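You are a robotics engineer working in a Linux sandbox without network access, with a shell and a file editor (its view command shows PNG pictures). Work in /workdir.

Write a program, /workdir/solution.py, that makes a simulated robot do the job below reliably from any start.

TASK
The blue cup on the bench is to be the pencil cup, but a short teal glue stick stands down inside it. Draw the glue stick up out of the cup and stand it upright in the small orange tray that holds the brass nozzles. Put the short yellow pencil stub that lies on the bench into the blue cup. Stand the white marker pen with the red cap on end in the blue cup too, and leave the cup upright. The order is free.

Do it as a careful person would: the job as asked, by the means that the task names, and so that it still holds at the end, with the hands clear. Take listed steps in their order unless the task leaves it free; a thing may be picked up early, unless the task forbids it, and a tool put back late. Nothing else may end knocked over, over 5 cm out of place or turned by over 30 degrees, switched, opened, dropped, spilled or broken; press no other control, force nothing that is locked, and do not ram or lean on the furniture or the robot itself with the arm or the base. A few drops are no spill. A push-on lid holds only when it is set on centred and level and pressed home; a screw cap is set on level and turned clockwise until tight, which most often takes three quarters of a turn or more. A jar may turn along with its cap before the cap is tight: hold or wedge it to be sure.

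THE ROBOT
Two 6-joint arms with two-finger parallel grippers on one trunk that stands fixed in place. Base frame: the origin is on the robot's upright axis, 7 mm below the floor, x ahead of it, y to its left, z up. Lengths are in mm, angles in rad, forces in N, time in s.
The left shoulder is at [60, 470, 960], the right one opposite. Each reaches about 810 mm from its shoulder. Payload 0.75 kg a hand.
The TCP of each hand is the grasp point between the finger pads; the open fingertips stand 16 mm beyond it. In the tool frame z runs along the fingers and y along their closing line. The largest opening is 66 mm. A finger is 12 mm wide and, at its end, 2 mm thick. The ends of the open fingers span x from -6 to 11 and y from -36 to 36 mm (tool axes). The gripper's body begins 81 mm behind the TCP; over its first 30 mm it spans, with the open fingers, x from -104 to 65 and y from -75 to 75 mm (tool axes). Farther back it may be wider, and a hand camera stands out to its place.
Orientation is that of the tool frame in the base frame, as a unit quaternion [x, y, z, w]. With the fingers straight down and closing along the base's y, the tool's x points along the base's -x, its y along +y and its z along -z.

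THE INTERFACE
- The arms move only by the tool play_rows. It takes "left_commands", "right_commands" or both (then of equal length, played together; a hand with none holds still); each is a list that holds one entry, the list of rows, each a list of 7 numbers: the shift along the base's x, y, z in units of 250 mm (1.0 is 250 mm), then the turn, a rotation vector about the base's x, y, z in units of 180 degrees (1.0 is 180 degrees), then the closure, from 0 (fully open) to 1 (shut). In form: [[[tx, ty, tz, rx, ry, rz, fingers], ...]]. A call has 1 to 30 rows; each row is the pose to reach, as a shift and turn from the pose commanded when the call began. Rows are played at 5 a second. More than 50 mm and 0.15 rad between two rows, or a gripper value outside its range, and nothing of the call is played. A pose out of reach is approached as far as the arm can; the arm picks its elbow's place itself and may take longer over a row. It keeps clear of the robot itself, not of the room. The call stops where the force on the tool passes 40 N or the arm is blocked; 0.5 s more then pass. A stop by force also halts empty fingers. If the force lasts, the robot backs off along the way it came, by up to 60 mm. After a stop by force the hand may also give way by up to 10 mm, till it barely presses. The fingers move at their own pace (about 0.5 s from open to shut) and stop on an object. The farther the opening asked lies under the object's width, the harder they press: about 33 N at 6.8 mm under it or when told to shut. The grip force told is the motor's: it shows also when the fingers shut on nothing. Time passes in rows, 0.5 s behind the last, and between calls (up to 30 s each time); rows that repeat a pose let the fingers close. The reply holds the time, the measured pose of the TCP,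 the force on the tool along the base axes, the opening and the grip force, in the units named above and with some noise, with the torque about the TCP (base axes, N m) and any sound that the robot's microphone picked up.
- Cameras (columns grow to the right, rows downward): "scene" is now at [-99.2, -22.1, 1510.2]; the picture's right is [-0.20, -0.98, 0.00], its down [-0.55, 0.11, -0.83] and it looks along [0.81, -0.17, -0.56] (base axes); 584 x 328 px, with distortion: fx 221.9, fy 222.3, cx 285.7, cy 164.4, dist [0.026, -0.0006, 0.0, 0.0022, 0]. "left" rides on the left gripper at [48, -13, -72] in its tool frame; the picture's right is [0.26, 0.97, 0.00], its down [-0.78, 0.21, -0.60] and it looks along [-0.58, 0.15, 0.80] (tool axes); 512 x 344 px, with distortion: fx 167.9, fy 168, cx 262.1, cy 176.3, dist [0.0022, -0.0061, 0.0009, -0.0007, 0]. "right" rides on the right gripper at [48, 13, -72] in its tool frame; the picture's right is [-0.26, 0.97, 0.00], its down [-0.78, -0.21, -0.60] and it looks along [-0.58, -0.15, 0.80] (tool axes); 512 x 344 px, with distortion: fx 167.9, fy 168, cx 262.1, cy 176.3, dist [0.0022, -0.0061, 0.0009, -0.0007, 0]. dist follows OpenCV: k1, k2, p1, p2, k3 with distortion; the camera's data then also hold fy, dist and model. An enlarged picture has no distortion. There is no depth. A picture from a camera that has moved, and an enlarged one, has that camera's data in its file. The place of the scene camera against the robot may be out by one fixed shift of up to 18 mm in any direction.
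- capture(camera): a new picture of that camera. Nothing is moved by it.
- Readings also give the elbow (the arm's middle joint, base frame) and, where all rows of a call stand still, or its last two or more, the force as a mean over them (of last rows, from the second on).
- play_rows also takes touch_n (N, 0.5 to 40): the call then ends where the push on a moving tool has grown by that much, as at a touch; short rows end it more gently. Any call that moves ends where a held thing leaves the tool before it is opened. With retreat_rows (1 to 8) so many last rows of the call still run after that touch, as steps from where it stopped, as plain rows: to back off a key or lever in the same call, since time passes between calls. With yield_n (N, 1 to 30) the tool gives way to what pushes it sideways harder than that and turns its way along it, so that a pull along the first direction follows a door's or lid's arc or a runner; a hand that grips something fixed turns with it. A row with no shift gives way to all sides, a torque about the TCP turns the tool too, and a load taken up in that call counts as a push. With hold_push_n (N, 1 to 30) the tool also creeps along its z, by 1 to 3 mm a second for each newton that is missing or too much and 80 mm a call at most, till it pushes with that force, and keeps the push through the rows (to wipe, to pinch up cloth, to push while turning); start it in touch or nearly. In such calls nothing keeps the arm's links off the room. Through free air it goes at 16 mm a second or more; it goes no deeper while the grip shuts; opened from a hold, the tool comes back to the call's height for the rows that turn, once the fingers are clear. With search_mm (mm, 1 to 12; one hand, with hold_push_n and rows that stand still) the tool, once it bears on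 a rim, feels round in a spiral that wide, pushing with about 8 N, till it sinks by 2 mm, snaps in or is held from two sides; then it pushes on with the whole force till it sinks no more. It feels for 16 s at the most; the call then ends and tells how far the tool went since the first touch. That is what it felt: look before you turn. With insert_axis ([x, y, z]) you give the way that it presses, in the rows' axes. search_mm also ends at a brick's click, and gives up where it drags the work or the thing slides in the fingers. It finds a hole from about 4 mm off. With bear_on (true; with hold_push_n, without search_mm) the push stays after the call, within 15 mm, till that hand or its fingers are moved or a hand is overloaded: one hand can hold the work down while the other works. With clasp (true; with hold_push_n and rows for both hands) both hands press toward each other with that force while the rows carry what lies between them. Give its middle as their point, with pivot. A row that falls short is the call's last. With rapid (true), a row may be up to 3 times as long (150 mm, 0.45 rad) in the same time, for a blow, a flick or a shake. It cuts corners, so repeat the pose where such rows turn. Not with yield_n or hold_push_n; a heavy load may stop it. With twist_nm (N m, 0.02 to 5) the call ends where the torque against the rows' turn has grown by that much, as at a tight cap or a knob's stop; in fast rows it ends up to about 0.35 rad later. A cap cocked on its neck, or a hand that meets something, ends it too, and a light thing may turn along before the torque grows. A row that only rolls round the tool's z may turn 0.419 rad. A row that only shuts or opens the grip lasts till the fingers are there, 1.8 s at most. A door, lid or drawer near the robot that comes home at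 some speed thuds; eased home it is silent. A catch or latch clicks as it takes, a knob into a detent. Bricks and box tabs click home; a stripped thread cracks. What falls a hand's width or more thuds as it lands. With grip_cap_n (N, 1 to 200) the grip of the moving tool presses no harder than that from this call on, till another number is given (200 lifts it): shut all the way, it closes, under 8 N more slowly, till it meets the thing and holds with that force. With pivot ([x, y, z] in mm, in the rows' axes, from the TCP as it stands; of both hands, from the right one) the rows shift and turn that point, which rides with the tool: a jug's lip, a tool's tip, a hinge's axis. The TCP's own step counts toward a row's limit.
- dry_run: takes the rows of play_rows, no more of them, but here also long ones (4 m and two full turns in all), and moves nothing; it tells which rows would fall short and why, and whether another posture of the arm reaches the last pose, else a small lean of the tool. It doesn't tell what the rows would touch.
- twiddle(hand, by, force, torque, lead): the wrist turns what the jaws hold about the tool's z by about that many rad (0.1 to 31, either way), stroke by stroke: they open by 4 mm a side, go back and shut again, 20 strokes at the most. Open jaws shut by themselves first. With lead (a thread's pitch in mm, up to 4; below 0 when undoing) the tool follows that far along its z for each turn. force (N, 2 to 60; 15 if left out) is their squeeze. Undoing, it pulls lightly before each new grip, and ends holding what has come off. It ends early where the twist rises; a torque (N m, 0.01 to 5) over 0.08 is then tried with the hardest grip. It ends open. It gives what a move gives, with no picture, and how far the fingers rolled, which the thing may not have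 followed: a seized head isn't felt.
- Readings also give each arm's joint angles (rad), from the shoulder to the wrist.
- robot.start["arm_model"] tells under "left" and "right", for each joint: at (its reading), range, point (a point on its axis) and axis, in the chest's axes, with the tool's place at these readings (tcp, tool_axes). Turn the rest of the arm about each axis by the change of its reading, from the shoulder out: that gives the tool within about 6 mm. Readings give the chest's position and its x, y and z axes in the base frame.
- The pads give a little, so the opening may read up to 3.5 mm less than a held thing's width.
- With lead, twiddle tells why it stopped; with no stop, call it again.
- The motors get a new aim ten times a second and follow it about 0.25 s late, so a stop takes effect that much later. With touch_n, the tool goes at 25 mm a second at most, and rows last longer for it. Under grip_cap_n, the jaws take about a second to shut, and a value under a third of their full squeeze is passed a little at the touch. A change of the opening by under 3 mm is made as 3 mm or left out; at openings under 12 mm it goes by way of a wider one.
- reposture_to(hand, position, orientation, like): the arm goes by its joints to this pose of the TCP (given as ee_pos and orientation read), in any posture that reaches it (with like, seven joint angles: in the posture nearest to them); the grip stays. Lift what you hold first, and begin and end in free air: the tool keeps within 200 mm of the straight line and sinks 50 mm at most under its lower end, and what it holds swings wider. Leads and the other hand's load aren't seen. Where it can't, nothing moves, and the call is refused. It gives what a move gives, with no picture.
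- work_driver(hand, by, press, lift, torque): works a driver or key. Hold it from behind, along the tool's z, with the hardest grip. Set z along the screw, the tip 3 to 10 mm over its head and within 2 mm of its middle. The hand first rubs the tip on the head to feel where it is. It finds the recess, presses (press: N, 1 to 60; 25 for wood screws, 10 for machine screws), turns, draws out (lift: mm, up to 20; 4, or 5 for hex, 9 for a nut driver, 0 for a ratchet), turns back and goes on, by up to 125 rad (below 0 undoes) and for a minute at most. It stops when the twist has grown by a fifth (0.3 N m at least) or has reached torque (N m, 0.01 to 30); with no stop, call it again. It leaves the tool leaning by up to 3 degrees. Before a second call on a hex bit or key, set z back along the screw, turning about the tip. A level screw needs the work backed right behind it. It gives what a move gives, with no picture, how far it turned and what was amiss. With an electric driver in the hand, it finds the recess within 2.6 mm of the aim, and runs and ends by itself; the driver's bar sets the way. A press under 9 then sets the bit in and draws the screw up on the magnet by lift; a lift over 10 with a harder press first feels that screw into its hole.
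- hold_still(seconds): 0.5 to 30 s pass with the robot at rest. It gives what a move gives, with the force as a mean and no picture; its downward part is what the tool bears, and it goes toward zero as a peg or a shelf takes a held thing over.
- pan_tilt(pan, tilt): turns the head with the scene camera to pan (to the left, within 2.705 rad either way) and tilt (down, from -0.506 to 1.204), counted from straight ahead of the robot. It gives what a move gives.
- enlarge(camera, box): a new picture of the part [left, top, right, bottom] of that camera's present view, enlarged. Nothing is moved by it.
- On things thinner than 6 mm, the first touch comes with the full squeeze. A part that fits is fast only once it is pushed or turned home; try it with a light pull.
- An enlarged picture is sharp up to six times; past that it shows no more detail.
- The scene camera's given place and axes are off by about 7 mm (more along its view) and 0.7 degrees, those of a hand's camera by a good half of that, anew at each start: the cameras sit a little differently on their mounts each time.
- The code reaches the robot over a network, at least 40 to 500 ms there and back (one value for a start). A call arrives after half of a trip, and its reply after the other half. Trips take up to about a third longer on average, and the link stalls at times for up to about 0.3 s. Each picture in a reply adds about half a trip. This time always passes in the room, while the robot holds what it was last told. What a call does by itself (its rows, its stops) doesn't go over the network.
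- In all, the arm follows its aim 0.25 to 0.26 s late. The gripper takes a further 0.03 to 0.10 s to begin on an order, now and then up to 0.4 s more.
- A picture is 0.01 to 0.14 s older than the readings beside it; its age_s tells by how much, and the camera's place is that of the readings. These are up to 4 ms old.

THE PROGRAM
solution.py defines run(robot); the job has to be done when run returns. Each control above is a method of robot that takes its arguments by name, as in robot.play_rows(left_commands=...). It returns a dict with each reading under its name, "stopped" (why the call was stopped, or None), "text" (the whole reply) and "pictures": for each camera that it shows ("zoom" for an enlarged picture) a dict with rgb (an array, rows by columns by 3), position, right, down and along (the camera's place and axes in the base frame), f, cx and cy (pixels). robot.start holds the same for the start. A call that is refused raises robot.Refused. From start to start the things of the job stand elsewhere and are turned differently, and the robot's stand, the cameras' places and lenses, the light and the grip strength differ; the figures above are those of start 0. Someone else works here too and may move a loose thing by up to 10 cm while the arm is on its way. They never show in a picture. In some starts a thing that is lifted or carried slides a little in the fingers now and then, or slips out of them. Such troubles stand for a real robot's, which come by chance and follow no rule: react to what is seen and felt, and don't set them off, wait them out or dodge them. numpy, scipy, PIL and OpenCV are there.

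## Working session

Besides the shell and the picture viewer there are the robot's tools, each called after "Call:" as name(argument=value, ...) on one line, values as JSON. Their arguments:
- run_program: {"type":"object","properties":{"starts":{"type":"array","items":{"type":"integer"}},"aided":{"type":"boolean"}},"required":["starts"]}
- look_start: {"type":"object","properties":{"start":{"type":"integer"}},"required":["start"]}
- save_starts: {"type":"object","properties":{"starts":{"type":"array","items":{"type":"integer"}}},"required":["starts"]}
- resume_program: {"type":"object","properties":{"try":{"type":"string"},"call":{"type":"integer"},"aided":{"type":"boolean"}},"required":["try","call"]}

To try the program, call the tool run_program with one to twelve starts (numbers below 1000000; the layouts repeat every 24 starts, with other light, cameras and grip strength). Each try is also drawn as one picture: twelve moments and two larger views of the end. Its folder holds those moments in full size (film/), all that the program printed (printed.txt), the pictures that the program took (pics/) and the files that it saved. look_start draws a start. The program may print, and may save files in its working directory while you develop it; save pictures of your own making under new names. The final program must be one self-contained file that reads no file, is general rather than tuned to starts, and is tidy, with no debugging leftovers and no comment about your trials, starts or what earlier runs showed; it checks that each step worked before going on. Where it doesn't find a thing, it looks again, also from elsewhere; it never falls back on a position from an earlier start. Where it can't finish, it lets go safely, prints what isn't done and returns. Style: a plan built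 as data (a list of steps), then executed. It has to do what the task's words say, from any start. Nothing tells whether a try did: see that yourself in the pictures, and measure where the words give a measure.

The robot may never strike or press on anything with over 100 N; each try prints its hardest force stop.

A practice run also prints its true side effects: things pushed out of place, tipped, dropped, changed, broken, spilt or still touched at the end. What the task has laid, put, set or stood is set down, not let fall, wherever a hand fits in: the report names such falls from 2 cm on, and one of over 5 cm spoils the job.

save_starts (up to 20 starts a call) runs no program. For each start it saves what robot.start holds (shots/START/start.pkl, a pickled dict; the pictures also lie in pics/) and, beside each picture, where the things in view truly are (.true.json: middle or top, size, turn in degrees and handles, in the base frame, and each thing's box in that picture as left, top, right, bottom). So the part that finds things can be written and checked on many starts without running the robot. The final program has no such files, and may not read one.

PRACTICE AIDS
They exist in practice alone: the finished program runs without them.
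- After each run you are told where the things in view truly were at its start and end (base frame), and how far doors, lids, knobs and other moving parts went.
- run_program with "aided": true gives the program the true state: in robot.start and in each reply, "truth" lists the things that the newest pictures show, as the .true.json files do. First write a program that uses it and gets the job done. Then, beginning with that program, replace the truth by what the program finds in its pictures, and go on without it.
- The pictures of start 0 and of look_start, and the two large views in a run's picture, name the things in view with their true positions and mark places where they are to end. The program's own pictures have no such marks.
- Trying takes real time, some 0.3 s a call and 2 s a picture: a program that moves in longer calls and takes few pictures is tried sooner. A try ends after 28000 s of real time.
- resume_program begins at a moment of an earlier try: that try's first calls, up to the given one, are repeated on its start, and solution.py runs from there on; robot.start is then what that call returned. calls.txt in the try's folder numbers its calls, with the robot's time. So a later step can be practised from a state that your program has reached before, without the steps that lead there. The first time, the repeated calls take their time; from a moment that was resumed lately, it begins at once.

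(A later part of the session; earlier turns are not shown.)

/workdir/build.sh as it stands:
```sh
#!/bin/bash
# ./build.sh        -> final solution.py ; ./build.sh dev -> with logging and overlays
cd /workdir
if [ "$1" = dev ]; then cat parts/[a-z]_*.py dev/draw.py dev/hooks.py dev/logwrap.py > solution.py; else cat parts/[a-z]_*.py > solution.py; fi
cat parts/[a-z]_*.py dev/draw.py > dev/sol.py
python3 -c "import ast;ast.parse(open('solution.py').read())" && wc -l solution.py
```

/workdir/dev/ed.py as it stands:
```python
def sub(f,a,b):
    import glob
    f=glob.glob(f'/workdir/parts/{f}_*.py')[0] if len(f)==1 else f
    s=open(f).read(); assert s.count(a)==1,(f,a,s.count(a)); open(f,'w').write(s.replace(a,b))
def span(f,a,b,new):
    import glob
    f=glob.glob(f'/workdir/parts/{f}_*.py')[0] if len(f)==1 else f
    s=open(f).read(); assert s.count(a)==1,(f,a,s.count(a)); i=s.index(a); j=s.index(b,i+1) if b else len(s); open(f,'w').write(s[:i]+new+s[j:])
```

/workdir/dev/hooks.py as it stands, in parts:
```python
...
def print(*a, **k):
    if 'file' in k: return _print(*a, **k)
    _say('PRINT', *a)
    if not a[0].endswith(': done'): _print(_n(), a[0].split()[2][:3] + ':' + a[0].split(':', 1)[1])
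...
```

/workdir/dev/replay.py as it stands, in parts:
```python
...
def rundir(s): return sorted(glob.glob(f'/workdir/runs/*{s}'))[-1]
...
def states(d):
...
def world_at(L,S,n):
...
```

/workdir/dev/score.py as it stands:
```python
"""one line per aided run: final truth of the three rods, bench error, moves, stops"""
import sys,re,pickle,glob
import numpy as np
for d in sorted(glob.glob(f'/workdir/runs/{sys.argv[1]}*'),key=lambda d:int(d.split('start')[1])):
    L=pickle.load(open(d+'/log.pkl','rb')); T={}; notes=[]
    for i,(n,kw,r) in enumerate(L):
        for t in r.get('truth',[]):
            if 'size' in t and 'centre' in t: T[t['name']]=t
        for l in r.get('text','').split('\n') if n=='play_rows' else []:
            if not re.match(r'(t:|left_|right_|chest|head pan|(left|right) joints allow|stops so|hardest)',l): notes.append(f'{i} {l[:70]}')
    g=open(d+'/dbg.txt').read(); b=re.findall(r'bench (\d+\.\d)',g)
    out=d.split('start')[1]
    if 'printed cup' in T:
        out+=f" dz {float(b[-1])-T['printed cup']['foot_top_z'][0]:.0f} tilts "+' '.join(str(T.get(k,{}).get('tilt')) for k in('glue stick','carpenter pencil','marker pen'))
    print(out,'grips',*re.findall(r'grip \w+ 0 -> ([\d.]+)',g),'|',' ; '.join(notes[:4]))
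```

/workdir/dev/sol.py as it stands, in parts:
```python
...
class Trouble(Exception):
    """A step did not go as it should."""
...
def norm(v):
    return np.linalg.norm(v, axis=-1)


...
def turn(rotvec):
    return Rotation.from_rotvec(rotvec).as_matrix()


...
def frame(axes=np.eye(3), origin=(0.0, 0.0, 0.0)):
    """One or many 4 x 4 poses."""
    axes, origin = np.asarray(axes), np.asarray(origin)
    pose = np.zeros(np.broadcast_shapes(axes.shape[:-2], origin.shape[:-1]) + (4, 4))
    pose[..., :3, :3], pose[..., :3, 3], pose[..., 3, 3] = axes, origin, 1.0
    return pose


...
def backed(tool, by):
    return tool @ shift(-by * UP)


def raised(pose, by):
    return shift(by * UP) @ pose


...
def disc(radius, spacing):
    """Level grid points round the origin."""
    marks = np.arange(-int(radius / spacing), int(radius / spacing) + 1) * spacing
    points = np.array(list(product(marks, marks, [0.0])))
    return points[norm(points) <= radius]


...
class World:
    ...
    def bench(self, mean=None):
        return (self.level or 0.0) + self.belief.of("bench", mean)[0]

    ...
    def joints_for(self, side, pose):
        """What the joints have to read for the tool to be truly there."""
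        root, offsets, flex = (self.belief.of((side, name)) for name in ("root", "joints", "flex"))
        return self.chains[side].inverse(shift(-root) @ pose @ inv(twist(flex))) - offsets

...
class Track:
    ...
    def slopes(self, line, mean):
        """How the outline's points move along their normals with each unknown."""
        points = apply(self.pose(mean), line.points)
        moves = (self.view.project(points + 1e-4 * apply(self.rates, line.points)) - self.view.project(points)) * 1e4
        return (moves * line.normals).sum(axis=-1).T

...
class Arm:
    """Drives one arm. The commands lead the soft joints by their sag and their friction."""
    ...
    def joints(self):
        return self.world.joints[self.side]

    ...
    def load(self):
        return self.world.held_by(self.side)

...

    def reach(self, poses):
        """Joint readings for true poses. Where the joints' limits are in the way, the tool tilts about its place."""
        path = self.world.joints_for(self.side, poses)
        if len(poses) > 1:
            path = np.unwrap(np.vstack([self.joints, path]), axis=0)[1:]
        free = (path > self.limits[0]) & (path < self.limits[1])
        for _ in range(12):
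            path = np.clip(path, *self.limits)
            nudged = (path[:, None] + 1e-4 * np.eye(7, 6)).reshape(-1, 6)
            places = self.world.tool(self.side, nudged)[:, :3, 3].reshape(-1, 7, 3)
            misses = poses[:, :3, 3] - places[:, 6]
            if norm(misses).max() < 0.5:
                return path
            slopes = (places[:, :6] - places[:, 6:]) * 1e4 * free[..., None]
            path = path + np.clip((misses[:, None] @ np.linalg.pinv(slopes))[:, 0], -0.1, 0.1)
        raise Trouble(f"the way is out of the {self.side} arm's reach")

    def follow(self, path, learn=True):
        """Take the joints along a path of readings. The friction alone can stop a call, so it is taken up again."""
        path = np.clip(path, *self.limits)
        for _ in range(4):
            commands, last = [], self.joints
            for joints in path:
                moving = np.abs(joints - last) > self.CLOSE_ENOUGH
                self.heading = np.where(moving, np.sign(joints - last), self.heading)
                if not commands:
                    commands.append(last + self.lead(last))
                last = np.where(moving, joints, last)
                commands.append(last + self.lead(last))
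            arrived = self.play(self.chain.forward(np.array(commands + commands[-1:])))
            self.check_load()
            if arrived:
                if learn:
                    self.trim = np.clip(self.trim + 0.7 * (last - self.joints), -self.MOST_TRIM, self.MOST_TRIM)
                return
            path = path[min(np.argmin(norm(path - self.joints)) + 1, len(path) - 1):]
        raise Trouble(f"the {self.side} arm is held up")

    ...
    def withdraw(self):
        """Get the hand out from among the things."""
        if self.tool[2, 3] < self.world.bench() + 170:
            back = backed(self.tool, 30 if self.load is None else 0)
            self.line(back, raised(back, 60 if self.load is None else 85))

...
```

```bash
cd /workdir; ls dev; cat dev/replay.py dev/hooks.py dev/logwrap.py dev/smoke.py dev/d.sh
```

```text
band.py
band2.py
cal1.pkl
cal1.py
cal2.py
cal3.pkl
cal3.py
calib_run.py
collect.py
colours.py
d.sh
draw.py
ed.py
findtest.py
fing.py
fing2.py
first.pkl
gluecases.py
gluetest.py
head.py
hooks.py
kin.py
layouts.pkl
layouts.py
logwrap.py
moves.py
movetest.py
notes.py
ov.py
plantest.py
replay.py
score.py
shape_run.py
smoke.py
sol.py
tr.py
tru.py
util.py
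vis0.py
"""states(run) -> {call: state}; world_at(state) -> World of the current dev/sol.py"""
import sys, os, glob, pickle, copy, types, io, contextlib
sys.path.insert(0,'/workdir/dev')
from util import *
def rundir(s): return sorted(glob.glob(f'/workdir/runs/*{s}'))[-1]
class Done(BaseException): pass
class Replay:
    class Refused(Exception): pass
    def __init__(s,L): s.L=L; s.i=0; s.start=L[0][2]
    def __getattr__(s,name):
        def f(**kw):
            s.i+=1
            if s.i>=len(s.L) or s.L[s.i][0]!=name: raise Done()
            if 'refused' in s.L[s.i][2]: raise s.Refused(s.L[s.i][2]['refused'])
            return s.L[s.i][2]
        return f
def pack(w):
    return copy.deepcopy(dict(joints=w.joints,openings=w.openings,joints_at_look=w.joints_at_look,level=w.level,belief=vars(w.belief),berths={t.name:dict(vars(b),parent=getattr(b.parent,'name',b.parent)) for t,b in w.berths.items()},press=w.press))
def states(d):
    if os.path.exists(d+'/states.pkl'): return pickle.load(open(d+'/states.pkl','rb'))
    src=open(d+'/solution.py').read(); src=src[:src.index('def overlay(')]
    m=types.ModuleType('old'); sys.modules['old']=m; exec(src,m.__dict__)
    R=Replay(load(d)); S={}; old=m.World.view
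    def view(w,*a): S[R.i]=pack(w); return old(w,*a)
    m.World.view=view
    try:
        with contextlib.redirect_stdout(io.StringIO()): m.run(R)
    except Done: pass
    pickle.dump(S,open(d+'/states.pkl','wb')); return S
def world_at(L,S,n):
    import sol
    w=sol.World(L[0][2]); s=copy.deepcopy(S[n])
    for k in ('joints','openings','joints_at_look','level','press'): setattr(w,k,s[k])
    vars(w.belief).update(s['belief'])
    T={t.name:t for t in (sol.CUP,sol.TRAY,sol.GLUE,sol.PENCIL,sol.MARKER)}
    w.berths={T[k]:sol.Berth(**dict(b,parent=T.get(b['parent'],b['parent']))) for k,b in s['berths'].items()}
    return w,w.view(L[n][1]['camera'],list(L[n][2]['pictures'].values())[0])


import os as _os, time as _t
exec_t0 = _t.process_time()
_dbg = open('dbg.txt', 'w'); _os.makedirs('ov', exist_ok=True)
np.set_printoptions(precision=1, suppress=True, linewidth=200)
def _n(): return len(globals().get('_LOG', [])) - 1
def _say(*a): print(f'[{_n()}]', *a, file=_dbg, flush=True)
_print = print
def print(*a, **k):
    if 'file' in k: return _print(*a, **k)
    _say('PRINT', *a)
    if not a[0].endswith(': done'): _print(_n(), a[0].split()[2][:3] + ':' + a[0].split(':', 1)[1])
def _ft(f): return f'strain {f.strain:.0f} ' + ' '.join(f'{t.name[:3]} {f.shown[t]:.2f}/{f.matched[t]:.2f}' for t in f.shown)
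def _save(w, v, text):
    cv2.imwrite(f'ov/{_n():03d}_{v.camera}.jpg', overlay(w, v, 2, f'{_n()} ' + text)[..., ::-1], [cv2.IMWRITE_JPEG_QUALITY, 85])
def _wrap(cls, name, after):
    old = getattr(cls, name)
    def f(self, *a, **k):
        r = old(self, *a, **k); after(self, r, *a, **k); return r
    setattr(cls, name, f)
def _obs(w, f, v, *a, **k): _say('obs', v.camera, _ft(f), f'bench {w.bench():.1f}'); _save(w, v, _ft(f))
_wrap(World, 'observe', _obs)
_STATES = {}
_view = World.view
def _view2(w, *a):
    _STATES[_n()] = deepcopy(dict(joints=w.joints,openings=w.openings,joints_at_look=w.joints_at_look,level=w.level,belief=vars(w.belief),berths={t.name:dict(vars(b),parent=getattr(b.parent,'name',b.parent)) for t,b in w.berths.items()},press=w.press))
    return _view(w, *a)
World.view = _view2
def _fit(w, f, *a, **k): w._last = f
_wrap(World, 'fit', _fit)
def _adopt(e, ok, v, t, pose, *a, **k):
    _say('adopt', t.name, ok, _ft(e.world._last), (e.world.pose(t) if ok else pose)[:3, 3], f'tilt {np.degrees(tilt_of(e.world.pose(t) if ok else pose)):.0f}'); _save(e.world, v[0], f'adopt {t.name} {ok}')
_wrap(Eyes, 'adopt', _adopt)
_wrap(Arm, 'grip', lambda a, r, o: _say('grip', a.side, round(o, 1), '->', a.opening))
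_wrap(Arm, 'resume', lambda a, r: _say('STOP', _LOG[-1][2]['stopped'][:90]))
_wrap(Arm, 'line', lambda a, r, *p, **k: _say(' line', a.side, a.tool[:3, 3], 'miss', a.tool[:3, 3] - p[-1][:3, 3]))
_wrap(Arm, 'travel', lambda a, r, q: _say(' travel', a.side, a.tool[:3, 3], np.round(q, 2).tolist()))
_wrap(Eyes, 'spot_press', lambda e, r: _say('press', e.world.press))
_wrap(Eyes, 'gauge_mount', lambda e, r, s, _: _say('mount', s, e.world.belief.of((s, 'mount'))[:3]))
_bg = best_grasp
def best_grasp(*a, **k):
    g = _bg(*a, **k); _say('GRASP', a[2].name, g.arm.side, round(g.cost, 1), g.opening, 'slant', round(np.degrees(np.arcsin(-g.hold[2, 2])))); return g


import pickle as _pickle, time as _time, traceback as _tb
class _Logged:
    def __init__(self, robot):
        self._r = robot; self.start = robot.start; self.Refused = robot.Refused
        self.log = [('start', {}, self._pack(robot.start))]
    def _pack(self, r):
        r = dict(r); r['pictures'] = {k: dict(p, rgb=cv2.imencode('.png', p['rgb'])[1].tobytes()) for k, p in r.get('pictures', {}).items()}
        return r
    def __getattr__(self, name):
        def f(**kw):
            try:
                r = getattr(self._r, name)(**kw)
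            except self._r.Refused as e:
                self.log.append((name, kw, {'refused': str(e), 'pictures': {}})); raise
            self.log.append((name, kw, self._pack(r)))
            return r
        return f
_run = run
def run(robot):
    w = _Logged(robot)
    globals()['_LOG'] = w.log
    try:
        _run(w)
    except Exception as e:
        _say('CRASH', _tb.format_exc()); _print('CRASH', repr(e)[:80])
    finally:
        _pickle.dump(w.log, open('log.pkl', 'wb')); _pickle.dump(_STATES, open('states.pkl', 'wb'))
"""Feeds an old log to solution.py as far as the calls agree in kind; catches plain coding errors."""
import sys,os,runpy,tempfile; sys.path.insert(0,'/workdir/dev')
from replay import *
L=load(rundir(sys.argv[1] if len(sys.argv)>1 else '014_start17'))
class Loose(Replay):
    def __getattr__(s,name):
        def f(**kw):
            if s.i+1>=len(s.L): raise Done()
            if name=='play_rows' and s.L[s.i+1][0]!=name: return [r for n,k,r in s.L[:s.i+1] if n==name][-1]
            while s.L[s.i+1][0]!=name:
                s.i+=1
                if s.i+1>=len(s.L): raise Done()
            s.i+=1; return s.L[s.i][2]
        return f
os.chdir(tempfile.mkdtemp()); R=Loose(L)
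try: runpy.run_path('/workdir/solution.py')['run'](R)
except Done: pass
print('smoke reached',R.i,'of',len(L))
#!/bin/bash
# d.sh RUNSUFFIX from to
d=$(ls -d /workdir/runs/*$1 | tail -1)
awk -v a=$2 -v b=$3 '{n=substr($1,2)+0; if(n>=a&&n<=b) print}' $d/dbg.txt | sed 's/  */ /g' | cut -c1-${4:-130}
```

```bash
cd /workdir && dev/d.sh 017_start53 66 90; cat dev/ed.py; cat > /tmp/t.py <<'E'
import sys; sys.path.insert(0,'/workdir/dev')
from replay import *
import sol
np.set_printoptions(precision=2,suppress=True,linewidth=150)
d=rundir('017_start53'); L=load(d); S=states(d)
n=max(k for k in S if k<=81)
w,v=world_at(L,S,n)
a=sol.Arm(None,w,'left')
print(a.joints,a.limits,a.tool)
back=sol.backed(a.tool,30); up=sol.raised(back,60)
print(w.joints_for('left',np.array([a.tool,back,up])))
E
python3 /tmp/t.py
```

```text
[66] travel left [ 279.6 449.8 1142.4] [0.1, -0.49, 1.8, 0.0, 1.75, 0.0]
[67] obs scene strain 0 tra 0.92/1.00 glu 1.00/0.88 pen 1.00/1.00 bench 864.7
[68] obs scene strain 0 tra 0.92/1.00 glu 1.00/0.87 pen 0.93/1.00 bench 864.8
[69] obs scene strain 0 tra 0.22/1.00 cup 1.00/0.97 mar 1.00/0.95 pen 0.55/1.00 bench 864.7
[70] obs scene strain 0 tra 0.92/0.98 cup 0.13/1.00 glu 0.50/0.73 pen 1.00/0.98 bench 864.9
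[70] GRASP pencil stub left 3.9 35.0 slant -35
[71] grip left 35.0 -> 35.1
[73] travel left [379.7 99.4 985. ] [1.03, 0.63, 0.96, -0.41, 1.78, -0.64]
[74] obs scene strain 0 tra 0.88/1.00 glu 0.45/0.70 pen 1.00/1.00 bench 865.0
[75] obs left strain 2 tra 0.38/1.00 pen 0.92/1.00 bench 865.3
[76] travel left [381.4 80. 928.1] [1.04, 0.77, 0.91, -0.4, 1.74, -0.62]
[77] obs scene strain 0 tra 0.40/0.96 pen 1.00/1.00 bench 865.3
[78] obs left strain 0 pen 1.00/1.00 bench 865.3
[79] line left [385.4 100.2 899.2] miss [ 1. 0.8 -0.3]
[80] obs scene strain 0 pen 0.68/0.00 bench 865.3
[81] obs left strain 1 tra 0.22/0.92 pen 1.00/0.00 bench 865.2
[81] PRINT put the pencil stub into the cup: the pencil stub is not where it was
[81] PRINT put the pencil stub into the cup: the way is out of the left arm's reach
[81] PRINT put the pencil stub into the cup: the way is out of the left arm's reach
[81] PRINT put the pencil stub into the cup: the way is out of the left arm's reach
[81] PRINT put the pencil stub into the cup: the way is out of the left arm's reach
[81] PRINT put the pencil stub into the cup: the way is out of the left arm's reach
[81] PRINT put the pencil stub into the cup: the way is out of the left arm's reach
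[81] PRINT put the pencil stub into the cup: the way is out of the left arm's reach
[81] PRINT stand the marker pen in the cup: the way is out of the left arm's reach
[81] PRINT stand the marker pen in the cup: the way is out of the left arm's reach
[81] PRINT stand the marker pen in the cup: the way is out of the left arm's reach
[81] PRINT stand the marker pen in the cup: the way is out of the left arm's reach
[81] PRINT stand the marker pen in the cup: the way is out of the left arm's reach
[81] PRINT stand the marker pen in the cup: the way is out of the left arm's reach
[81] PRINT stand the marker pen in the cup: the way is out of the left arm's reach
[81] PRINT stand the marker pen in the cup: the way is out of the left arm's reach
[81] PRINT stand the glue stick in the tray: the way is out of the left arm's reach
[81] PRINT stand the glue stick in the tray: the way is out of the left arm's reach
[81] PRINT stand the glue stick in the tray: the way is out of the left arm's reach
[81] PRINT stand the glue stick in the tray: the way is out of the left arm's reach
[81] PRINT stand the glue stick in the tray: the way is out of the left arm's reach
[81] PRINT stand the glue stick in the tray: the way is out of the left arm's reach
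[81] PRINT stand the glue stick in the tray: the way is out of the left arm's reach
[81] PRINT stand the glue stick in the tray: the way is out of the left arm's reach
[81] PRINT stand the glue stick in the tray: NOT done, the way is out of the left arm's reach
[81] PRINT put the pencil stub into the cup: NOT done, the way is out of the left arm's reach
[81] PRINT stand the marker pen in the cup: NOT done, the way is out of the left arm's reach
def sub(f,a,b):
    import glob
    f=glob.glob(f'/workdir/parts/{f}_*.py')[0] if len(f)==1 else f
    s=open(f).read(); assert s.count(a)==1,(f,a,s.count(a)); open(f,'w').write(s.replace(a,b))
def span(f,a,b,new):
    import glob
    f=glob.glob(f'/workdir/parts/{f}_*.py')[0] if len(f)==1 else f
    s=open(f).read(); assert s.count(a)==1,(f,a,s.count(a)); i=s.index(a); j=s.index(b,i+1) if b else len(s); open(f,'w').write(s[:i]+new+s[j:])
[ 1.01  0.9   0.8  -0.4   1.9  -0.72] (array([-2.99, -1.76,  0.42, -2.99,  0.2 , -2.99]), array([2.99, 1.16, 3.05, 2.99, 2.14, 2.99])) [[  0.12   0.99   0.1  384.97]
 [  0.82  -0.16   0.55  99.56]
 [  0.56   0.01  -0.83 899.13]
 [  0.     0.     0.     1.  ]]
[[ 1.01  0.9   0.8  -0.4   1.9  -0.72]
 [ 1.03  0.98  0.56 -0.42  2.05 -0.77]
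 [ 1.03  1.07  0.2  -0.51  2.3  -0.92]]
```

```bash
cd /workdir && python3 - <<'E'
import sys; sys.path.insert(0,'dev')
from ed import *
sub('e','''        free = (path > self.limits[0]) & (path < self.limits[1])
        for _ in range(12):''','''        for _ in range(25):''')
sub('e','''            slopes = (places[:, :6] - places[:, 6:]) * 1e4 * free[..., None]
            path = path + np.clip((misses[:, None] @ np.linalg.pinv(slopes))[:, 0], -0.1, 0.1)
''','''            slopes = (places[:, :6] - places[:, 6:]) * 1e4
            for _ in range(3):
                steps = (misses[:, None] @ np.linalg.pinv(slopes))[:, 0]
                steps /= np.maximum(10 * norm(steps), 1)[:, None]
                slopes[(path + steps < self.limits[0]) | (path + steps > self.limits[1])] = 0
            path = path + steps
''')
E
./build.sh dev; cat > /tmp/t.py <<'E'
import sys; sys.path.insert(0,'/workdir/dev')
from replay import *
import sol
np.set_printoptions(precision=2,suppress=True,linewidth=150)
d=rundir('017_start53'); L=load(d); S=states(d)
n=max(k for k in S if k<=81)
w,v=world_at(L,S,n)
a=sol.Arm(None,w,'left')
got=[]
a.follow=lambda path,learn=True: got.append(path)
a.withdraw(); print(got[-1])
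rng=np.random.default_rng(0); bad=0; N=0; jumps=[]
while N<600:
    q=rng.uniform([-1,-0.5,0.5,-1.5,0.3,-2],[1.5,1.15,2.5,1.5,2.14,2])
    w.joints['left']=q; t=a.tool
    if not(w.bench()+10<t[2,3]<w.bench()+170 and t[2,2]<-0.15): continue
    N+=1
    try:
        a.withdraw(); jumps.append(np.abs(np.diff(np.vstack([q,got[-1]]),axis=0)).max())
        if jumps[-1]>0.4: print('jump',q,jumps[-1])
    except sol.Trouble: bad+=1; print(q,t[:3,2],t[:3,3])
print(bad,N,np.percentile(jumps,[50,90,99,100]))
E
python3 /tmp/t.py
```

```text
1701 solution.py
[[ 1.02  0.92  0.73 -0.41  1.94 -0.74]
 [ 1.02  0.95  0.66 -0.41  1.99 -0.75]
 [ 1.03  0.98  0.56 -0.42  2.05 -0.77]
 [ 1.03  0.99  0.52 -0.43  2.08 -0.79]
 [ 1.03  1.    0.47 -0.44  2.12 -0.81]
 [ 1.03  0.99  0.44 -0.45  2.14 -0.84]
 [ 0.9   0.94  0.42 -0.03  2.14 -0.66]
 [ 0.9   0.93  0.42 -0.04  2.14 -0.63]
 [ 0.9   0.91  0.42 -0.04  2.14 -0.81]]
[1.18 0.85 0.57 0.25 2.09 0.27] [-0.33  0.25 -0.91] [210.81   1.37 976.23]
1 600 [0.04 0.08 0.11 0.36]
```

```bash
cd /workdir && python3 - <<'E'
import sys; sys.path.insert(0,'dev')
from ed import *
span('e','''        path = self.world.joints_for(self.side, poses)
        if len(poses) > 1:''','''
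    def follow(''','''        path = np.unwrap(self.world.joints_for(self.side, poses), axis=0)
        for index in np.flatnonzero(~self.allows(path)):
            tilts, pose = disc(0.7, 0.015), poses[index]
            options = self.world.joints_for(self.side, frame(turn(tilts) @ pose[:3, :3], pose[:3, 3]))
            usable = self.allows(options) & (norm(options - path[index]) < 2)
            if not usable.any():
                raise Trouble(f"the way is out of the {self.side} arm's reach")
            path[index] = options[usable][np.argmin(norm(tilts[usable]))]
        return path
''')
sub('e','''    def reach(self, poses):''','''    def allows(self, joints):
        return ((joints > self.limits[0]) & (joints < self.limits[1])).all(axis=-1)

    def reach(self, poses):''')
E
./build.sh dev; time python3 /tmp/t.py
```

```text
1696 solution.py
[[ 1.02  0.92  0.73 -0.41  1.94 -0.74]
 [ 1.02  0.95  0.66 -0.41  1.99 -0.75]
 [ 1.03  0.98  0.56 -0.42  2.05 -0.77]
 [ 1.03  0.99  0.52 -0.43  2.08 -0.79]
 [ 1.03  1.    0.47 -0.44  2.12 -0.81]
 [ 1.03  0.99  0.44 -0.44  2.14 -0.82]
 [ 1.03  0.97  0.45 -0.44  2.14 -0.82]
 [ 1.03  0.95  0.45 -0.45  2.13 -0.82]
 [ 1.03  0.93  0.45 -0.45  2.14 -0.82]]
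0 600 [0.04 0.07 0.11 0.13]
real	0m2.886s
user	0m3.023s
sys	0m0.048s
```

```bash
cd /workdir && python3 dev/smoke.py 016_start50 | tail -3
```

```text
99 pen: the pencil stub doesn't reach the floor of the cup
CRASH KeyError('left')
smoke reached 117 of 158
```

Call:
run_program(starts=[53,57,58,59,60,61,62,63,64,65], aided=true)

```text
start 53: the program ran to its end; ended at 284 s after 187 calls; force stops 0; side effects: none; picture: runs/018_start53/film.png
truly, at the start (base frame, mm): glue stick middle [551.0, 20.0, 919.0], turned -95.0 degrees; screw tray top [407.0, 248.0, 864.0], turned -78.0 degrees; carpenter pencil middle [385.0, 143.0, 865.0], turned -10.0 degrees; printed cup middle [551.0, 20.0, 899.0], turned -95.0 degrees; marker pen middle [638.0, -82.0, 870.0], turned -33.0 degrees; brass nozzle middle [403.0, 234.0, 869.0], turned -88.0 degrees; brass nozzle middle [398.0, 259.0, 869.0], turned -88.0 degrees; screw tray middle [407.0, 248.0, 874.0], turned -78.0 degrees; press ram middle [468.0, 429.0, 1024.0], slid to -0.0 (shut 0.0, open 62.0); press lever middle [509.0, 468.0, 1121.0], turned to -0.0 degrees (shut 0.0, open 110.0); sanding block middle [547.0, 302.0, 876.0], turned -95.0 degrees; ball bearing middle [573.0, 149.0, 865.0], turned -95.0 degrees; printed wheel middle [589.0, 217.0, 867.0], turned -95.0 degrees; ball bearing middle [613.0, 145.0, 865.0], turned -95.0 degrees; cleaning cloth middle [295.0, 295.0, 727.0], its own corners [[300.0, 408.0, 648.0], [281.0, 181.0, 656.0], [294.0, 188.0, 656.0], [306.0, 415.0, 663.0]], 9% lying open
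truly, at the end (base frame, mm): glue stick middle [418.0, 278.0, 914.0], turned 9.0 degrees; screw tray top [408.0, 248.0, 864.0], turned -78.0 degrees; carpenter pencil middle [562.0, 7.0, 900.0], turned -133.0 degrees; printed cup middle [551.0, 19.0, 899.0], turned -99.0 degrees; marker pen middle [616.0, -13.0, 870.0], turned 10.0 degrees; press ram middle [468.0, 429.0, 1024.0], slid to -0.0 (shut 0.0, open 62.0); press lever middle [509.0, 468.0, 1121.0], turned to -0.0 degrees (shut 0.0, open 110.0); brass nozzle middle [398.0, 259.0, 869.0], turned -88.0 degrees; screw tray middle [408.0, 248.0, 874.0], turned -78.0 degrees; brass nozzle middle [403.0, 234.0, 869.0], turned -88.0 degrees; sanding block middle [547.0, 302.0, 876.0], turned -95.0 degrees; cleaning cloth middle [295.0, 295.0, 727.0], its own corners [[300.0, 408.0, 648.0], [281.0, 181.0, 656.0], [294.0, 188.0, 656.0], [306.0, 415.0, 663.0]], 9% lying open; steel cup middle [637.0, 414.0, 891.0], turned -95.0 degrees
truly, parts that move: press ram slides from 0 (shut) to 62 (open) mm: -0 at the start, -0 to -0 on the way, -0 at the end; press lever turns from 0 (shut) to 110 (open) degrees: -0 at the start, -0 to -0 on the way, -0 at the end
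79 pen: the pencil stub is not where it was
156 mar: the marker pen slipped out of the fingers
171 mar: no hand gets at the marker pen
175 mar: no hand gets at the marker pen
177 mar: no hand gets at the marker pen
179 mar: no hand gets at the marker pen
181 mar: no hand gets at the marker pen
183 mar: no hand gets at the marker pen
185 mar: no hand gets at the marker pen
187 mar: NOT done, no hand gets at the marker pen

start 57: the program ran to its end; ended at 231 s after 176 calls; force stops 0; side effects: none; picture: runs/018_start57/film.png
truly, at the start (base frame, mm): glue stick middle [550.0, 89.0, 919.0], turned -132.0 degrees; screw tray top [505.0, 237.0, 864.0], turned 130.0 degrees; carpenter pencil middle [439.0, 186.0, 865.0], turned 60.0 degrees; printed cup middle [550.0, 89.0, 899.0], turned -132.0 degrees; marker pen middle [595.0, -101.0, 870.0], turned -163.0 degrees; screw tray middle [505.0, 237.0, 874.0], turned 130.0 degrees; ball bearing middle [645.0, 178.0, 865.0], turned -132.0 degrees
truly, at the end (base frame, mm): glue stick middle [510.0, 207.0, 914.0], turned -103.0 degrees; screw tray top [505.0, 237.0, 864.0], turned 130.0 degrees; carpenter pencil middle [565.0, 76.0, 901.0], turned -132.0 degrees; printed cup middle [550.0, 89.0, 899.0], turned -132.0 degrees; marker pen middle [541.0, 96.0, 938.0], turned 49.0 degrees; brass nozzle middle [503.0, 251.0, 869.0], turned 120.0 degrees; screw tray middle [505.0, 237.0, 874.0], turned 130.0 degrees; brass nozzle middle [519.0, 232.0, 869.0], turned 120.0 degrees
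truly, parts that move: press ram slides from 0 (shut) to 62 (open) mm: -0 at the start, -0 to -0 on the way, -0 at the end; press lever turns from 0 (shut) to 110 (open) degrees: -0 at the start, -0 to -0 on the way, -0 at the end
80 pen: the pencil stub is not where it was

start 58: the program ran to its end; ended at 277 s after 171 calls; force stops 0; side effects: none; picture: runs/018_start58/film.png
truly, at the start (base frame, mm): glue stick middle [519.0, -11.0, 917.0], turned -136.0 degrees; screw tray top [579.0, 253.0, 862.0], turned 65.0 degrees; carpenter pencil middle [445.0, 42.0, 863.0], turned -143.0 degrees; printed cup middle [519.0, -11.0, 897.0], turned -136.0 degrees; marker pen middle [620.0, -133.0, 869.0], turned 42.0 degrees; screw tray middle [579.0, 253.0, 872.0], turned 65.0 degrees; ball bearing middle [620.0, 72.0, 863.0], turned -136.0 degrees
truly, at the end (base frame, mm): glue stick middle [578.0, 284.0, 912.0], turned -122.0 degrees; screw tray top [579.0, 253.0, 862.0], turned 65.0 degrees; carpenter pencil middle [532.0, -26.0, 899.0], turned 42.0 degrees; printed cup middle [520.0, -11.0, 897.0], turned -136.0 degrees; marker pen middle [513.0, 3.0, 936.0], turned -84.0 degrees; screw tray middle [579.0, 253.0, 872.0], turned 65.0 degrees
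truly, parts that move: press ram slides from 0 (shut) to 62 (open) mm: -0 at the start, -0 to -0 on the way, -0 at the end; press lever turns from 0 (shut) to 110 (open) degrees: -0 at the start, -0 to -0 on the way, -0 at the end
118 mar: the marker pen is not where it was

start 59: the program ran to its end; ended at 258 s after 160 calls; force stops 0; side effects: none; picture: runs/018_start59/film.png
truly, at the start (base frame, mm): glue stick middle [519.0, -5.0, 910.0], turned -134.0 degrees; screw tray top [580.0, 292.0, 855.0], turned -159.0 degrees; carpenter pencil middle [467.0, 113.0, 856.0], turned 116.0 degrees; printed cup middle [519.0, -5.0, 890.0], turned -134.0 degrees; marker pen middle [609.0, -254.0, 861.0], turned 11.0 degrees; screw tray middle [580.0, 292.0, 865.0], turned -159.0 degrees; ball bearing middle [616.0, 82.0, 856.0], turned -134.0 degrees; ball bearing middle [645.0, 54.0, 856.0], turned -134.0 degrees
truly, at the end (base frame, mm): glue stick middle [610.0, 288.0, 905.0], turned -74.0 degrees; screw tray top [580.0, 293.0, 855.0], turned -159.0 degrees; carpenter pencil middle [535.0, -20.0, 892.0], turned -133.0 degrees; printed cup middle [520.0, -6.0, 890.0], turned -133.0 degrees; marker pen middle [507.0, 2.0, 929.0], turned 99.0 degrees; brass nozzle middle [566.0, 295.0, 861.0], turned -169.0 degrees; screw tray middle [580.0, 293.0, 865.0], turned -159.0 degrees; brass nozzle middle [589.0, 304.0, 861.0], turned -169.0 degrees
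truly, parts that move: press ram slides from 0 (shut) to 62 (open) mm: -0 at the start, -0 to -0 on the way, -0 at the end; press lever turns from 0 (shut) to 110 (open) degrees: -0 at the start, -0 to -0 on the way, -0 at the end

start 60: the program ran to its end; ended at 278 s after 180 calls; force stops 0; side effects: none; picture: runs/018_start60/film.png
truly, at the start (base frame, mm): glue stick middle [532.0, 23.0, 926.0], turned -134.0 degrees; screw tray top [491.0, 115.0, 872.0], turned -133.0 degrees; carpenter pencil middle [426.0, 30.0, 872.0], turned 110.0 degrees; printed cup middle [532.0, 23.0, 906.0], turned -134.0 degrees; marker pen middle [621.0, -118.0, 878.0], turned -139.0 degrees; screw tray middle [491.0, 115.0, 881.0], turned -133.0 degrees; ball bearing middle [630.0, 109.0, 872.0], turned -134.0 degrees
truly, at the end (base frame, mm): glue stick middle [521.0, 122.0, 921.0], turned -104.0 degrees; screw tray top [491.0, 115.0, 872.0], turned -133.0 degrees; carpenter pencil middle [551.0, 9.0, 908.0], turned -130.0 degrees; printed cup middle [535.0, 21.0, 906.0], turned -132.0 degrees; marker pen middle [529.0, 31.0, 945.0], turned 60.0 degrees
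truly, parts that move: press ram slides from 0 (shut) to 62 (open) mm: -0 at the start, -0 to -0 on the way, -0 at the end; press lever turns from 0 (shut) to 110 (open) degrees: -0 at the start, -0 to -0 on the way, -0 at the end
81 pen: the pencil stub is not where it was

start 61: the program ran to its end; ended at 294 s after 177 calls; force stops 0; side effects: none; picture: runs/018_start61/film.png
truly, at the start (base frame, mm): glue stick middle [554.0, 6.0, 926.0], turned -94.0 degrees; screw tray top [382.0, 106.0, 871.0], turned 78.0 degrees; carpenter pencil middle [482.0, -8.0, 871.0], turned 15.0 degrees; printed cup middle [554.0, 6.0, 906.0], turned -94.0 degrees; marker pen middle [629.0, -119.0, 877.0], turned 33.0 degrees; screw tray middle [382.0, 106.0, 881.0], turned 78.0 degrees; brass nozzle middle [387.0, 93.0, 876.0], turned 68.0 degrees; press ram middle [465.0, 414.0, 1031.0], slid to -0.0 (shut 0.0, open 62.0); press lever middle [505.0, 454.0, 1128.0], turned to -0.0 degrees (shut 0.0, open 110.0); ball bearing middle [574.0, 135.0, 872.0], turned -94.0 degrees; sanding block middle [546.0, 287.0, 883.0], turned -94.0 degrees; printed wheel middle [589.0, 204.0, 874.0], turned -94.0 degrees; ball bearing middle [614.0, 132.0, 872.0], turned -94.0 degrees; cleaning cloth middle [294.0, 278.0, 734.0], its own corners [[297.0, 390.0, 655.0], [281.0, 163.0, 662.0], [294.0, 171.0, 663.0], [304.0, 397.0, 670.0]], 9% lying open
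truly, at the end (base frame, mm): glue stick middle [360.0, 86.0, 921.0], turned -27.0 degrees; screw tray top [382.0, 107.0, 871.0], turned 78.0 degrees; carpenter pencil middle [567.0, -5.0, 907.0], turned -129.0 degrees; printed cup middle [553.0, 7.0, 906.0], turned -96.0 degrees; marker pen middle [539.0, 11.0, 945.0], turned 118.0 degrees; press ram middle [465.0, 414.0, 1031.0], slid to -0.0 (shut 0.0, open 62.0); press lever middle [505.0, 454.0, 1128.0], turned to -0.0 degrees (shut 0.0, open 110.0); sanding block middle [546.0, 287.0, 883.0], turned -94.0 degrees; steel cup middle [635.0, 401.0, 898.0], turned -94.0 degrees; cleaning cloth middle [294.0, 278.0, 734.0], its own corners [[297.0, 390.0, 655.0], [281.0, 163.0, 662.0], [294.0, 171.0, 663.0], [304.0, 397.0, 670.0]], 9% lying open; brass nozzle middle [392.0, 117.0, 876.0], turned 68.0 degrees; lid middle [704.0, 516.0, 1032.0], turned -4.0 degrees; screw tray middle [382.0, 107.0, 881.0], turned 78.0 degrees
truly, parts that move: press ram slides from 0 (shut) to 62 (open) mm: -0 at the start, -0 to -0 on the way, -0 at the end; press lever turns from 0 (shut) to 110 (open) degrees: -0 at the start, -0 to -0 on the way, -0 at the end
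123 mar: the marker pen is not where it was

start 62: the program ran to its end; ended at 194 s after 162 calls; force stops 0; side effects: none; picture: runs/018_start62/film.png
truly, at the start (base frame, mm): glue stick middle [528.0, 44.0, 916.0], turned -130.0 degrees; screw tray top [497.0, 256.0, 862.0], turned 134.0 degrees; carpenter pencil middle [318.0, 101.0, 862.0], turned 174.0 degrees; printed cup middle [528.0, 44.0, 896.0], turned -130.0 degrees; marker pen middle [628.0, -130.0, 868.0], turned 137.0 degrees; screw tray middle [497.0, 256.0, 871.0], turned 134.0 degrees; ball bearing middle [620.0, 137.0, 862.0], turned -130.0 degrees
truly, at the end (base frame, mm): glue stick middle [503.0, 225.0, 911.0], turned -145.0 degrees; screw tray top [497.0, 256.0, 862.0], turned 134.0 degrees; carpenter pencil middle [543.0, 30.0, 898.0], turned 47.0 degrees; printed cup middle [529.0, 44.0, 896.0], turned -130.0 degrees; marker pen middle [523.0, 54.0, 935.0], turned 55.0 degrees; brass nozzle middle [494.0, 270.0, 867.0], turned 124.0 degrees; screw tray middle [497.0, 256.0, 871.0], turned 134.0 degrees; brass nozzle middle [511.0, 252.0, 867.0], turned 124.0 degrees; press ram middle [693.0, 428.0, 1021.0], slid to -0.0 (shut 0.0, open 62.0)
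truly, parts that move: press ram slides from 0 (shut) to 62 (open) mm: -0 at the start, -0 to -0 on the way, -0 at the end; press lever turns from 0 (shut) to 110 (open) degrees: -0 at the start, -0 to -0 on the way, -0 at the end

start 63: the program ran to its end; ended at 310 s after 195 calls; force stops 0; side effects: none; picture: runs/018_start63/film.png
truly, at the start (base frame, mm): glue stick middle [526.0, -39.0, 924.0], turned -137.0 degrees; screw tray top [452.0, 64.0, 870.0], turned 40.0 degrees; carpenter pencil middle [389.0, 5.0, 870.0], turned 67.0 degrees; printed cup middle [526.0, -39.0, 904.0], turned -137.0 degrees; marker pen middle [578.0, -291.0, 876.0], turned 98.0 degrees; brass nozzle middle [447.0, 50.0, 875.0], turned 30.0 degrees; screw tray middle [452.0, 64.0, 879.0], turned 40.0 degrees; ball bearing middle [627.0, 43.0, 870.0], turned -137.0 degrees
truly, at the end (base frame, mm): glue stick middle [419.0, 61.0, 919.0], turned -133.0 degrees; screw tray top [452.0, 64.0, 870.0], turned 40.0 degrees; carpenter pencil middle [540.0, -24.0, 906.0], turned -49.0 degrees; printed cup middle [526.0, -38.0, 904.0], turned -136.0 degrees; marker pen middle [517.0, -46.0, 943.0], turned -85.0 degrees
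truly, parts that move: press ram slides from 0 (shut) to 62 (open) mm: -0 at the start, -0 to -0 on the way, -0 at the end
134 mar: the marker pen slipped out of the fingers

start 64: the program ran to its end; ended at 204 s after 161 calls; force stops 0; side effects: none; picture: runs/018_start64/film.png
truly, at the start (base frame, mm): glue stick middle [511.0, -27.0, 926.0], turned -139.0 degrees; screw tray top [591.0, 225.0, 872.0], turned 38.0 degrees; carpenter pencil middle [350.0, 92.0, 872.0], turned -57.0 degrees; printed cup middle [511.0, -27.0, 906.0], turned -139.0 degrees; marker pen middle [622.0, -249.0, 878.0], turned -24.0 degrees; screw tray middle [591.0, 225.0, 881.0], turned 38.0 degrees; ball bearing middle [616.0, 50.0, 872.0], turned -139.0 degrees
truly, at the end (base frame, mm): glue stick middle [556.0, 222.0, 921.0], turned -103.0 degrees; screw tray top [591.0, 224.0, 872.0], turned 38.0 degrees; carpenter pencil middle [527.0, -12.0, 908.0], turned 140.0 degrees; printed cup middle [513.0, -25.0, 906.0], turned -135.0 degrees; marker pen middle [506.0, -33.0, 945.0], turned 93.0 degrees
truly, parts that move: press ram slides from 0 (shut) to 62 (open) mm: -0 at the start, -0 to -0 on the way, -0 at the end; press lever turns from 0 (shut) to 110 (open) degrees: -0 at the start, -0 to -0 on the way, -0 at the end

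start 65: the program ran to its end; ended at 250 s after 199 calls; force stops 0; side effects: none; picture: runs/018_start65/film.png
truly, at the start (base frame, mm): glue stick middle [546.0, 5.0, 923.0], turned -130.0 degrees; screw tray top [527.0, 202.0, 868.0], turned 128.0 degrees; carpenter pencil middle [365.0, 86.0, 869.0], turned -19.0 degrees; printed cup middle [546.0, 5.0, 903.0], turned -130.0 degrees; marker pen middle [550.0, -96.0, 874.0], turned -45.0 degrees; screw tray middle [527.0, 202.0, 878.0], turned 128.0 degrees; ball bearing middle [638.0, 97.0, 869.0], turned -130.0 degrees
truly, at the end (base frame, mm): glue stick middle [530.0, 171.0, 918.0], turned -140.0 degrees; screw tray top [527.0, 203.0, 868.0], turned 128.0 degrees; carpenter pencil middle [562.0, -7.0, 905.0], turned -130.0 degrees; printed cup middle [546.0, 5.0, 903.0], turned -130.0 degrees; marker pen middle [534.0, 11.0, 942.0], turned -7.0 degrees; brass nozzle middle [525.0, 217.0, 873.0], turned 118.0 degrees; screw tray middle [527.0, 203.0, 878.0], turned 128.0 degrees; brass nozzle middle [541.0, 197.0, 873.0], turned 118.0 degrees
truly, parts that move: press ram slides from 0 (shut) to 62 (open) mm: -0 at the start, -0 to -0 on the way, -0 at the end; press lever turns from 0 (shut) to 110 (open) degrees: -0 at the start, -0 to -0 on the way, -0 at the end
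119 mar: the marker pen is not where it was
145 mar: the marker pen slipped out of the fingers
```

```bash
cd /workdir && dev/d.sh 018_start53 118 172; python3 dev/score.py 018; cat dev/tr.py; cat dev/ov.py
```

```text
[118] line left [573.1 13.3 945. ] miss [ 0.2 0.1 -0.5]
[119] line left [573.4 12.6 939.4] miss [ 0.6 -0.6 2.9]
[120] line left [574. 11.7 939.1] miss [ 1.2 -1.6 5.6]
[121] line left [574.3 11.3 939. ] miss [ 0.3 -0.4 0.9]
[122] grip left 21.0 -> 20.9
[123] line left [563. 20.5 952.8] miss [ 1. -0.4 -4.7]
[124] line left [ 547.7 31.8 1040. ] miss [-1.3 -0.4 3.5]
[126] travel left [ 279.7 450.7 1133. ] [0.1, -0.49, 1.8, 0.0, 1.75, 0.0]
[127] obs scene strain 10 tra 0.23/0.93 cup 1.00/0.98 mar 1.00/0.93 pen 0.52/0.97 bench 866.2
[128] obs scene strain 1 cup 1.00/0.97 mar 1.00/0.93 pen 0.52/1.00 bench 866.1
[129] obs scene strain 1 tra 0.18/1.00 cup 1.00/0.98 mar 1.00/0.93 pen 0.52/0.97 bench 866.0
[130] obs scene strain 0 cup 1.00/0.97 mar 1.00/0.93 pen 0.52/1.00 bench 865.9
[130] GRASP marker pen right 26.7 40.0 slant -15
[131] grip right 40.0 -> 40.0
[133] travel right [579.6 -81.3 989.8] [0.67, 0.69, 0.9, -0.11, 0.96, -1.79]
[134] obs scene strain 0 cup 1.00/0.97 mar 0.52/0.97 pen 0.52/0.97 bench 865.9
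[135] obs right strain 3 tra 0.90/0.98 cup 0.68/0.98 glu 1.00/0.90 mar 0.88/0.92 pen 0.13/0.00 bench 865.5
[136] travel right [583.3 -81.4 933.6] [0.66, 0.72, 1.03, -0.1, 0.83, -1.8]
[137] obs scene strain 0 cup 1.00/0.97 mar 0.13/1.00 pen 0.52/1.00 bench 865.4
[138] obs right strain 0 cup 0.52/1.00 mar 0.92/0.95 bench 865.7
[139] line right [601.7 -72.7 903.4] miss [ 0.7 -1.5 -0.7]
[140] obs scene strain 0 cup 0.95/0.96 pen 0.52/1.00 bench 865.7
[141] obs right strain 0 cup 0.45/1.00 mar 0.87/0.98 tra 0.10/0.00 bench 865.9
[142] line right [605.1 -68.3 895.5] miss [-1.1 0.6 -0.5]
[143] grip right 30.0 -> 29.9
[144] line right [611.8 -67.4 889.5] miss [ 0.6 -1.4 1.7]
[145] line right [612. -67.2 888.8] miss [ 0.8 -1.2 0.9]
[146] line right [612.1 -67.3 888.8] miss [ 1. -1.3 0.9]
[147] line right [612.1 -67.3 888.8] miss [ 1. -1.3 0.9]
[148] line right [612. -67.1 888.9] miss [ 0.9 -1.1 1. ]
[149] line right [614.1 -62.7 888.9] miss [0.5 2. 8.2]
[150] line right [613. -59.1 889.1] miss [-1.1 3.5 1.1]
[151] grip right 23.0 -> 22.9
[152] line right [613.4 -58.8 886.9] miss [-0.3 5.8 6.1]
[153] line right [613.4 -58.6 886.9] miss [0.1 0.2 1. ]
[154] grip right 0 -> 14.8
[155] line right [612.5 -56.5 906.5] miss [-1.4 0.5 -7.9]
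[156] STOP stopped in row 7 (right hand): the held thing left the tool; the commanded pose is now the
[156] PRINT stand the marker pen in the cup: the marker pen slipped out of the fingers
[157] grip right 8.0 -> 8.1
[158] line right [ 583.1 -52.7 1058.6] miss [ 0.4 2.5 -4. ]
[160] travel right [ 283.8 -448.9 1129.2] [0.1, -0.49, 1.8, 0.0, 1.75, 0.0]
[161] obs scene strain 1 tra 0.18/1.00 cup 1.00/0.97 pen 0.52/0.97 bench 865.4
[164] obs scene strain 1 tra 0.53/0.97 cup 1.00/1.00 pen 0.52/0.97 bench 865.4
[164] adopt marker pen False strain 0 mar 0.67/0.12 [560.4 4.7 874.4] tilt 0
[164] adopt marker pen False strain 0 mar 0.55/0.36 [556.4 10.5 877.6] tilt 21
[165] obs scene strain 1 tra 0.92/0.98 cup 0.57/0.97 glu 1.00/0.90 bench 865.6
[165] adopt marker pen False strain 0 mar 1.00/0.37 [411.6 268.4 868.7] tilt 0
[165] adopt marker pen False strain 0 mar 0.83/0.22 [383.4 257. 869.8] tilt 7
[166] grip left 66.0 -> 65.8
[168] travel left [ 564.5 21.2 1043.5] [0.72, 0.64, 0.88, 0.08, 0.83, 2.73]
[169] obs left strain 1 cup 1.00/0.97 pen 1.00/0.88 bench 865.9
[171] adopt marker pen True strain 0 mar 0.67/0.95 [556.6 -23.9 875. ] tilt 90
[171] PRINT stand the marker pen in the cup: no hand gets at the marker pen
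53 dz 4 tilts 0 62 179 grips 23.5 11.9 14.8 | 156 stopped in row 7 (right hand): the held thing left the tool; the comma
57 dz 4 tilts 0 69 90 grips 23.5 12.0 19.0 | 
58 dz 1 tilts 0 70 90 grips 23.0 11.7 15.6 | 
59 dz 1 tilts 0 69 90 grips 23.3 11.7 15.5 | 
60 dz 1 tilts 0 70 90 grips 23.4 12.0 19.2 | 
61 dz 0 tilts 0 67 90 grips 23.2 11.8 15.4 | 
62 dz 0 tilts 0 70 89 grips 23.2 12.0 19.0 | 
63 dz 3 tilts 0 69 90 grips 23.2 12.0 19.2 15.6 | 134 stopped in row 8 (right hand): the held thing left the tool; the comma
64 dz 1 tilts 0 69 90 grips 23.5 11.9 15.7 | 
65 dz 1 tilts 0 69 90 grips 23.1 11.7 16.8 18.3 | 
import sys; sys.path.insert(0,'/workdir/dev')
from replay import *
L=load(rundir(sys.argv[1]))
for i in map(int,sys.argv[3:]):
    for t in L[i][2].get('truth',[]):
        if any(k in t['name'] for k in sys.argv[2].split(',')) and 'centre' in t: print(i,t['name'],t['centre'],t.get('yaw'),t.get('tilt'),t.get('foot_top_z'))
import sys,glob,cv2; sys.path.insert(0,'/workdir/dev')
from util import sheet
fs=[]
for a in sys.argv[1:]:
    if 'start' in a: d=sorted(glob.glob(f'/workdir/runs/*{a}'))[-1]
    else: fs+=[f for f in sorted(glob.glob(d+'/ov/*.jpg')) if int(a.split('-')[0])<=int(f.split('/')[-1].split('_')[0])<=int(a.split('-')[-1])]
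n=len(fs); sheet([cv2.resize(cv2.imread(f)[...,::-1],(1100,670),interpolation=cv2.INTER_AREA) for f in fs],1 if n==1 else 2 if n<=4 else 3,scale=1 if n==1 else .65 if n<=4 else .5); print(n)
```

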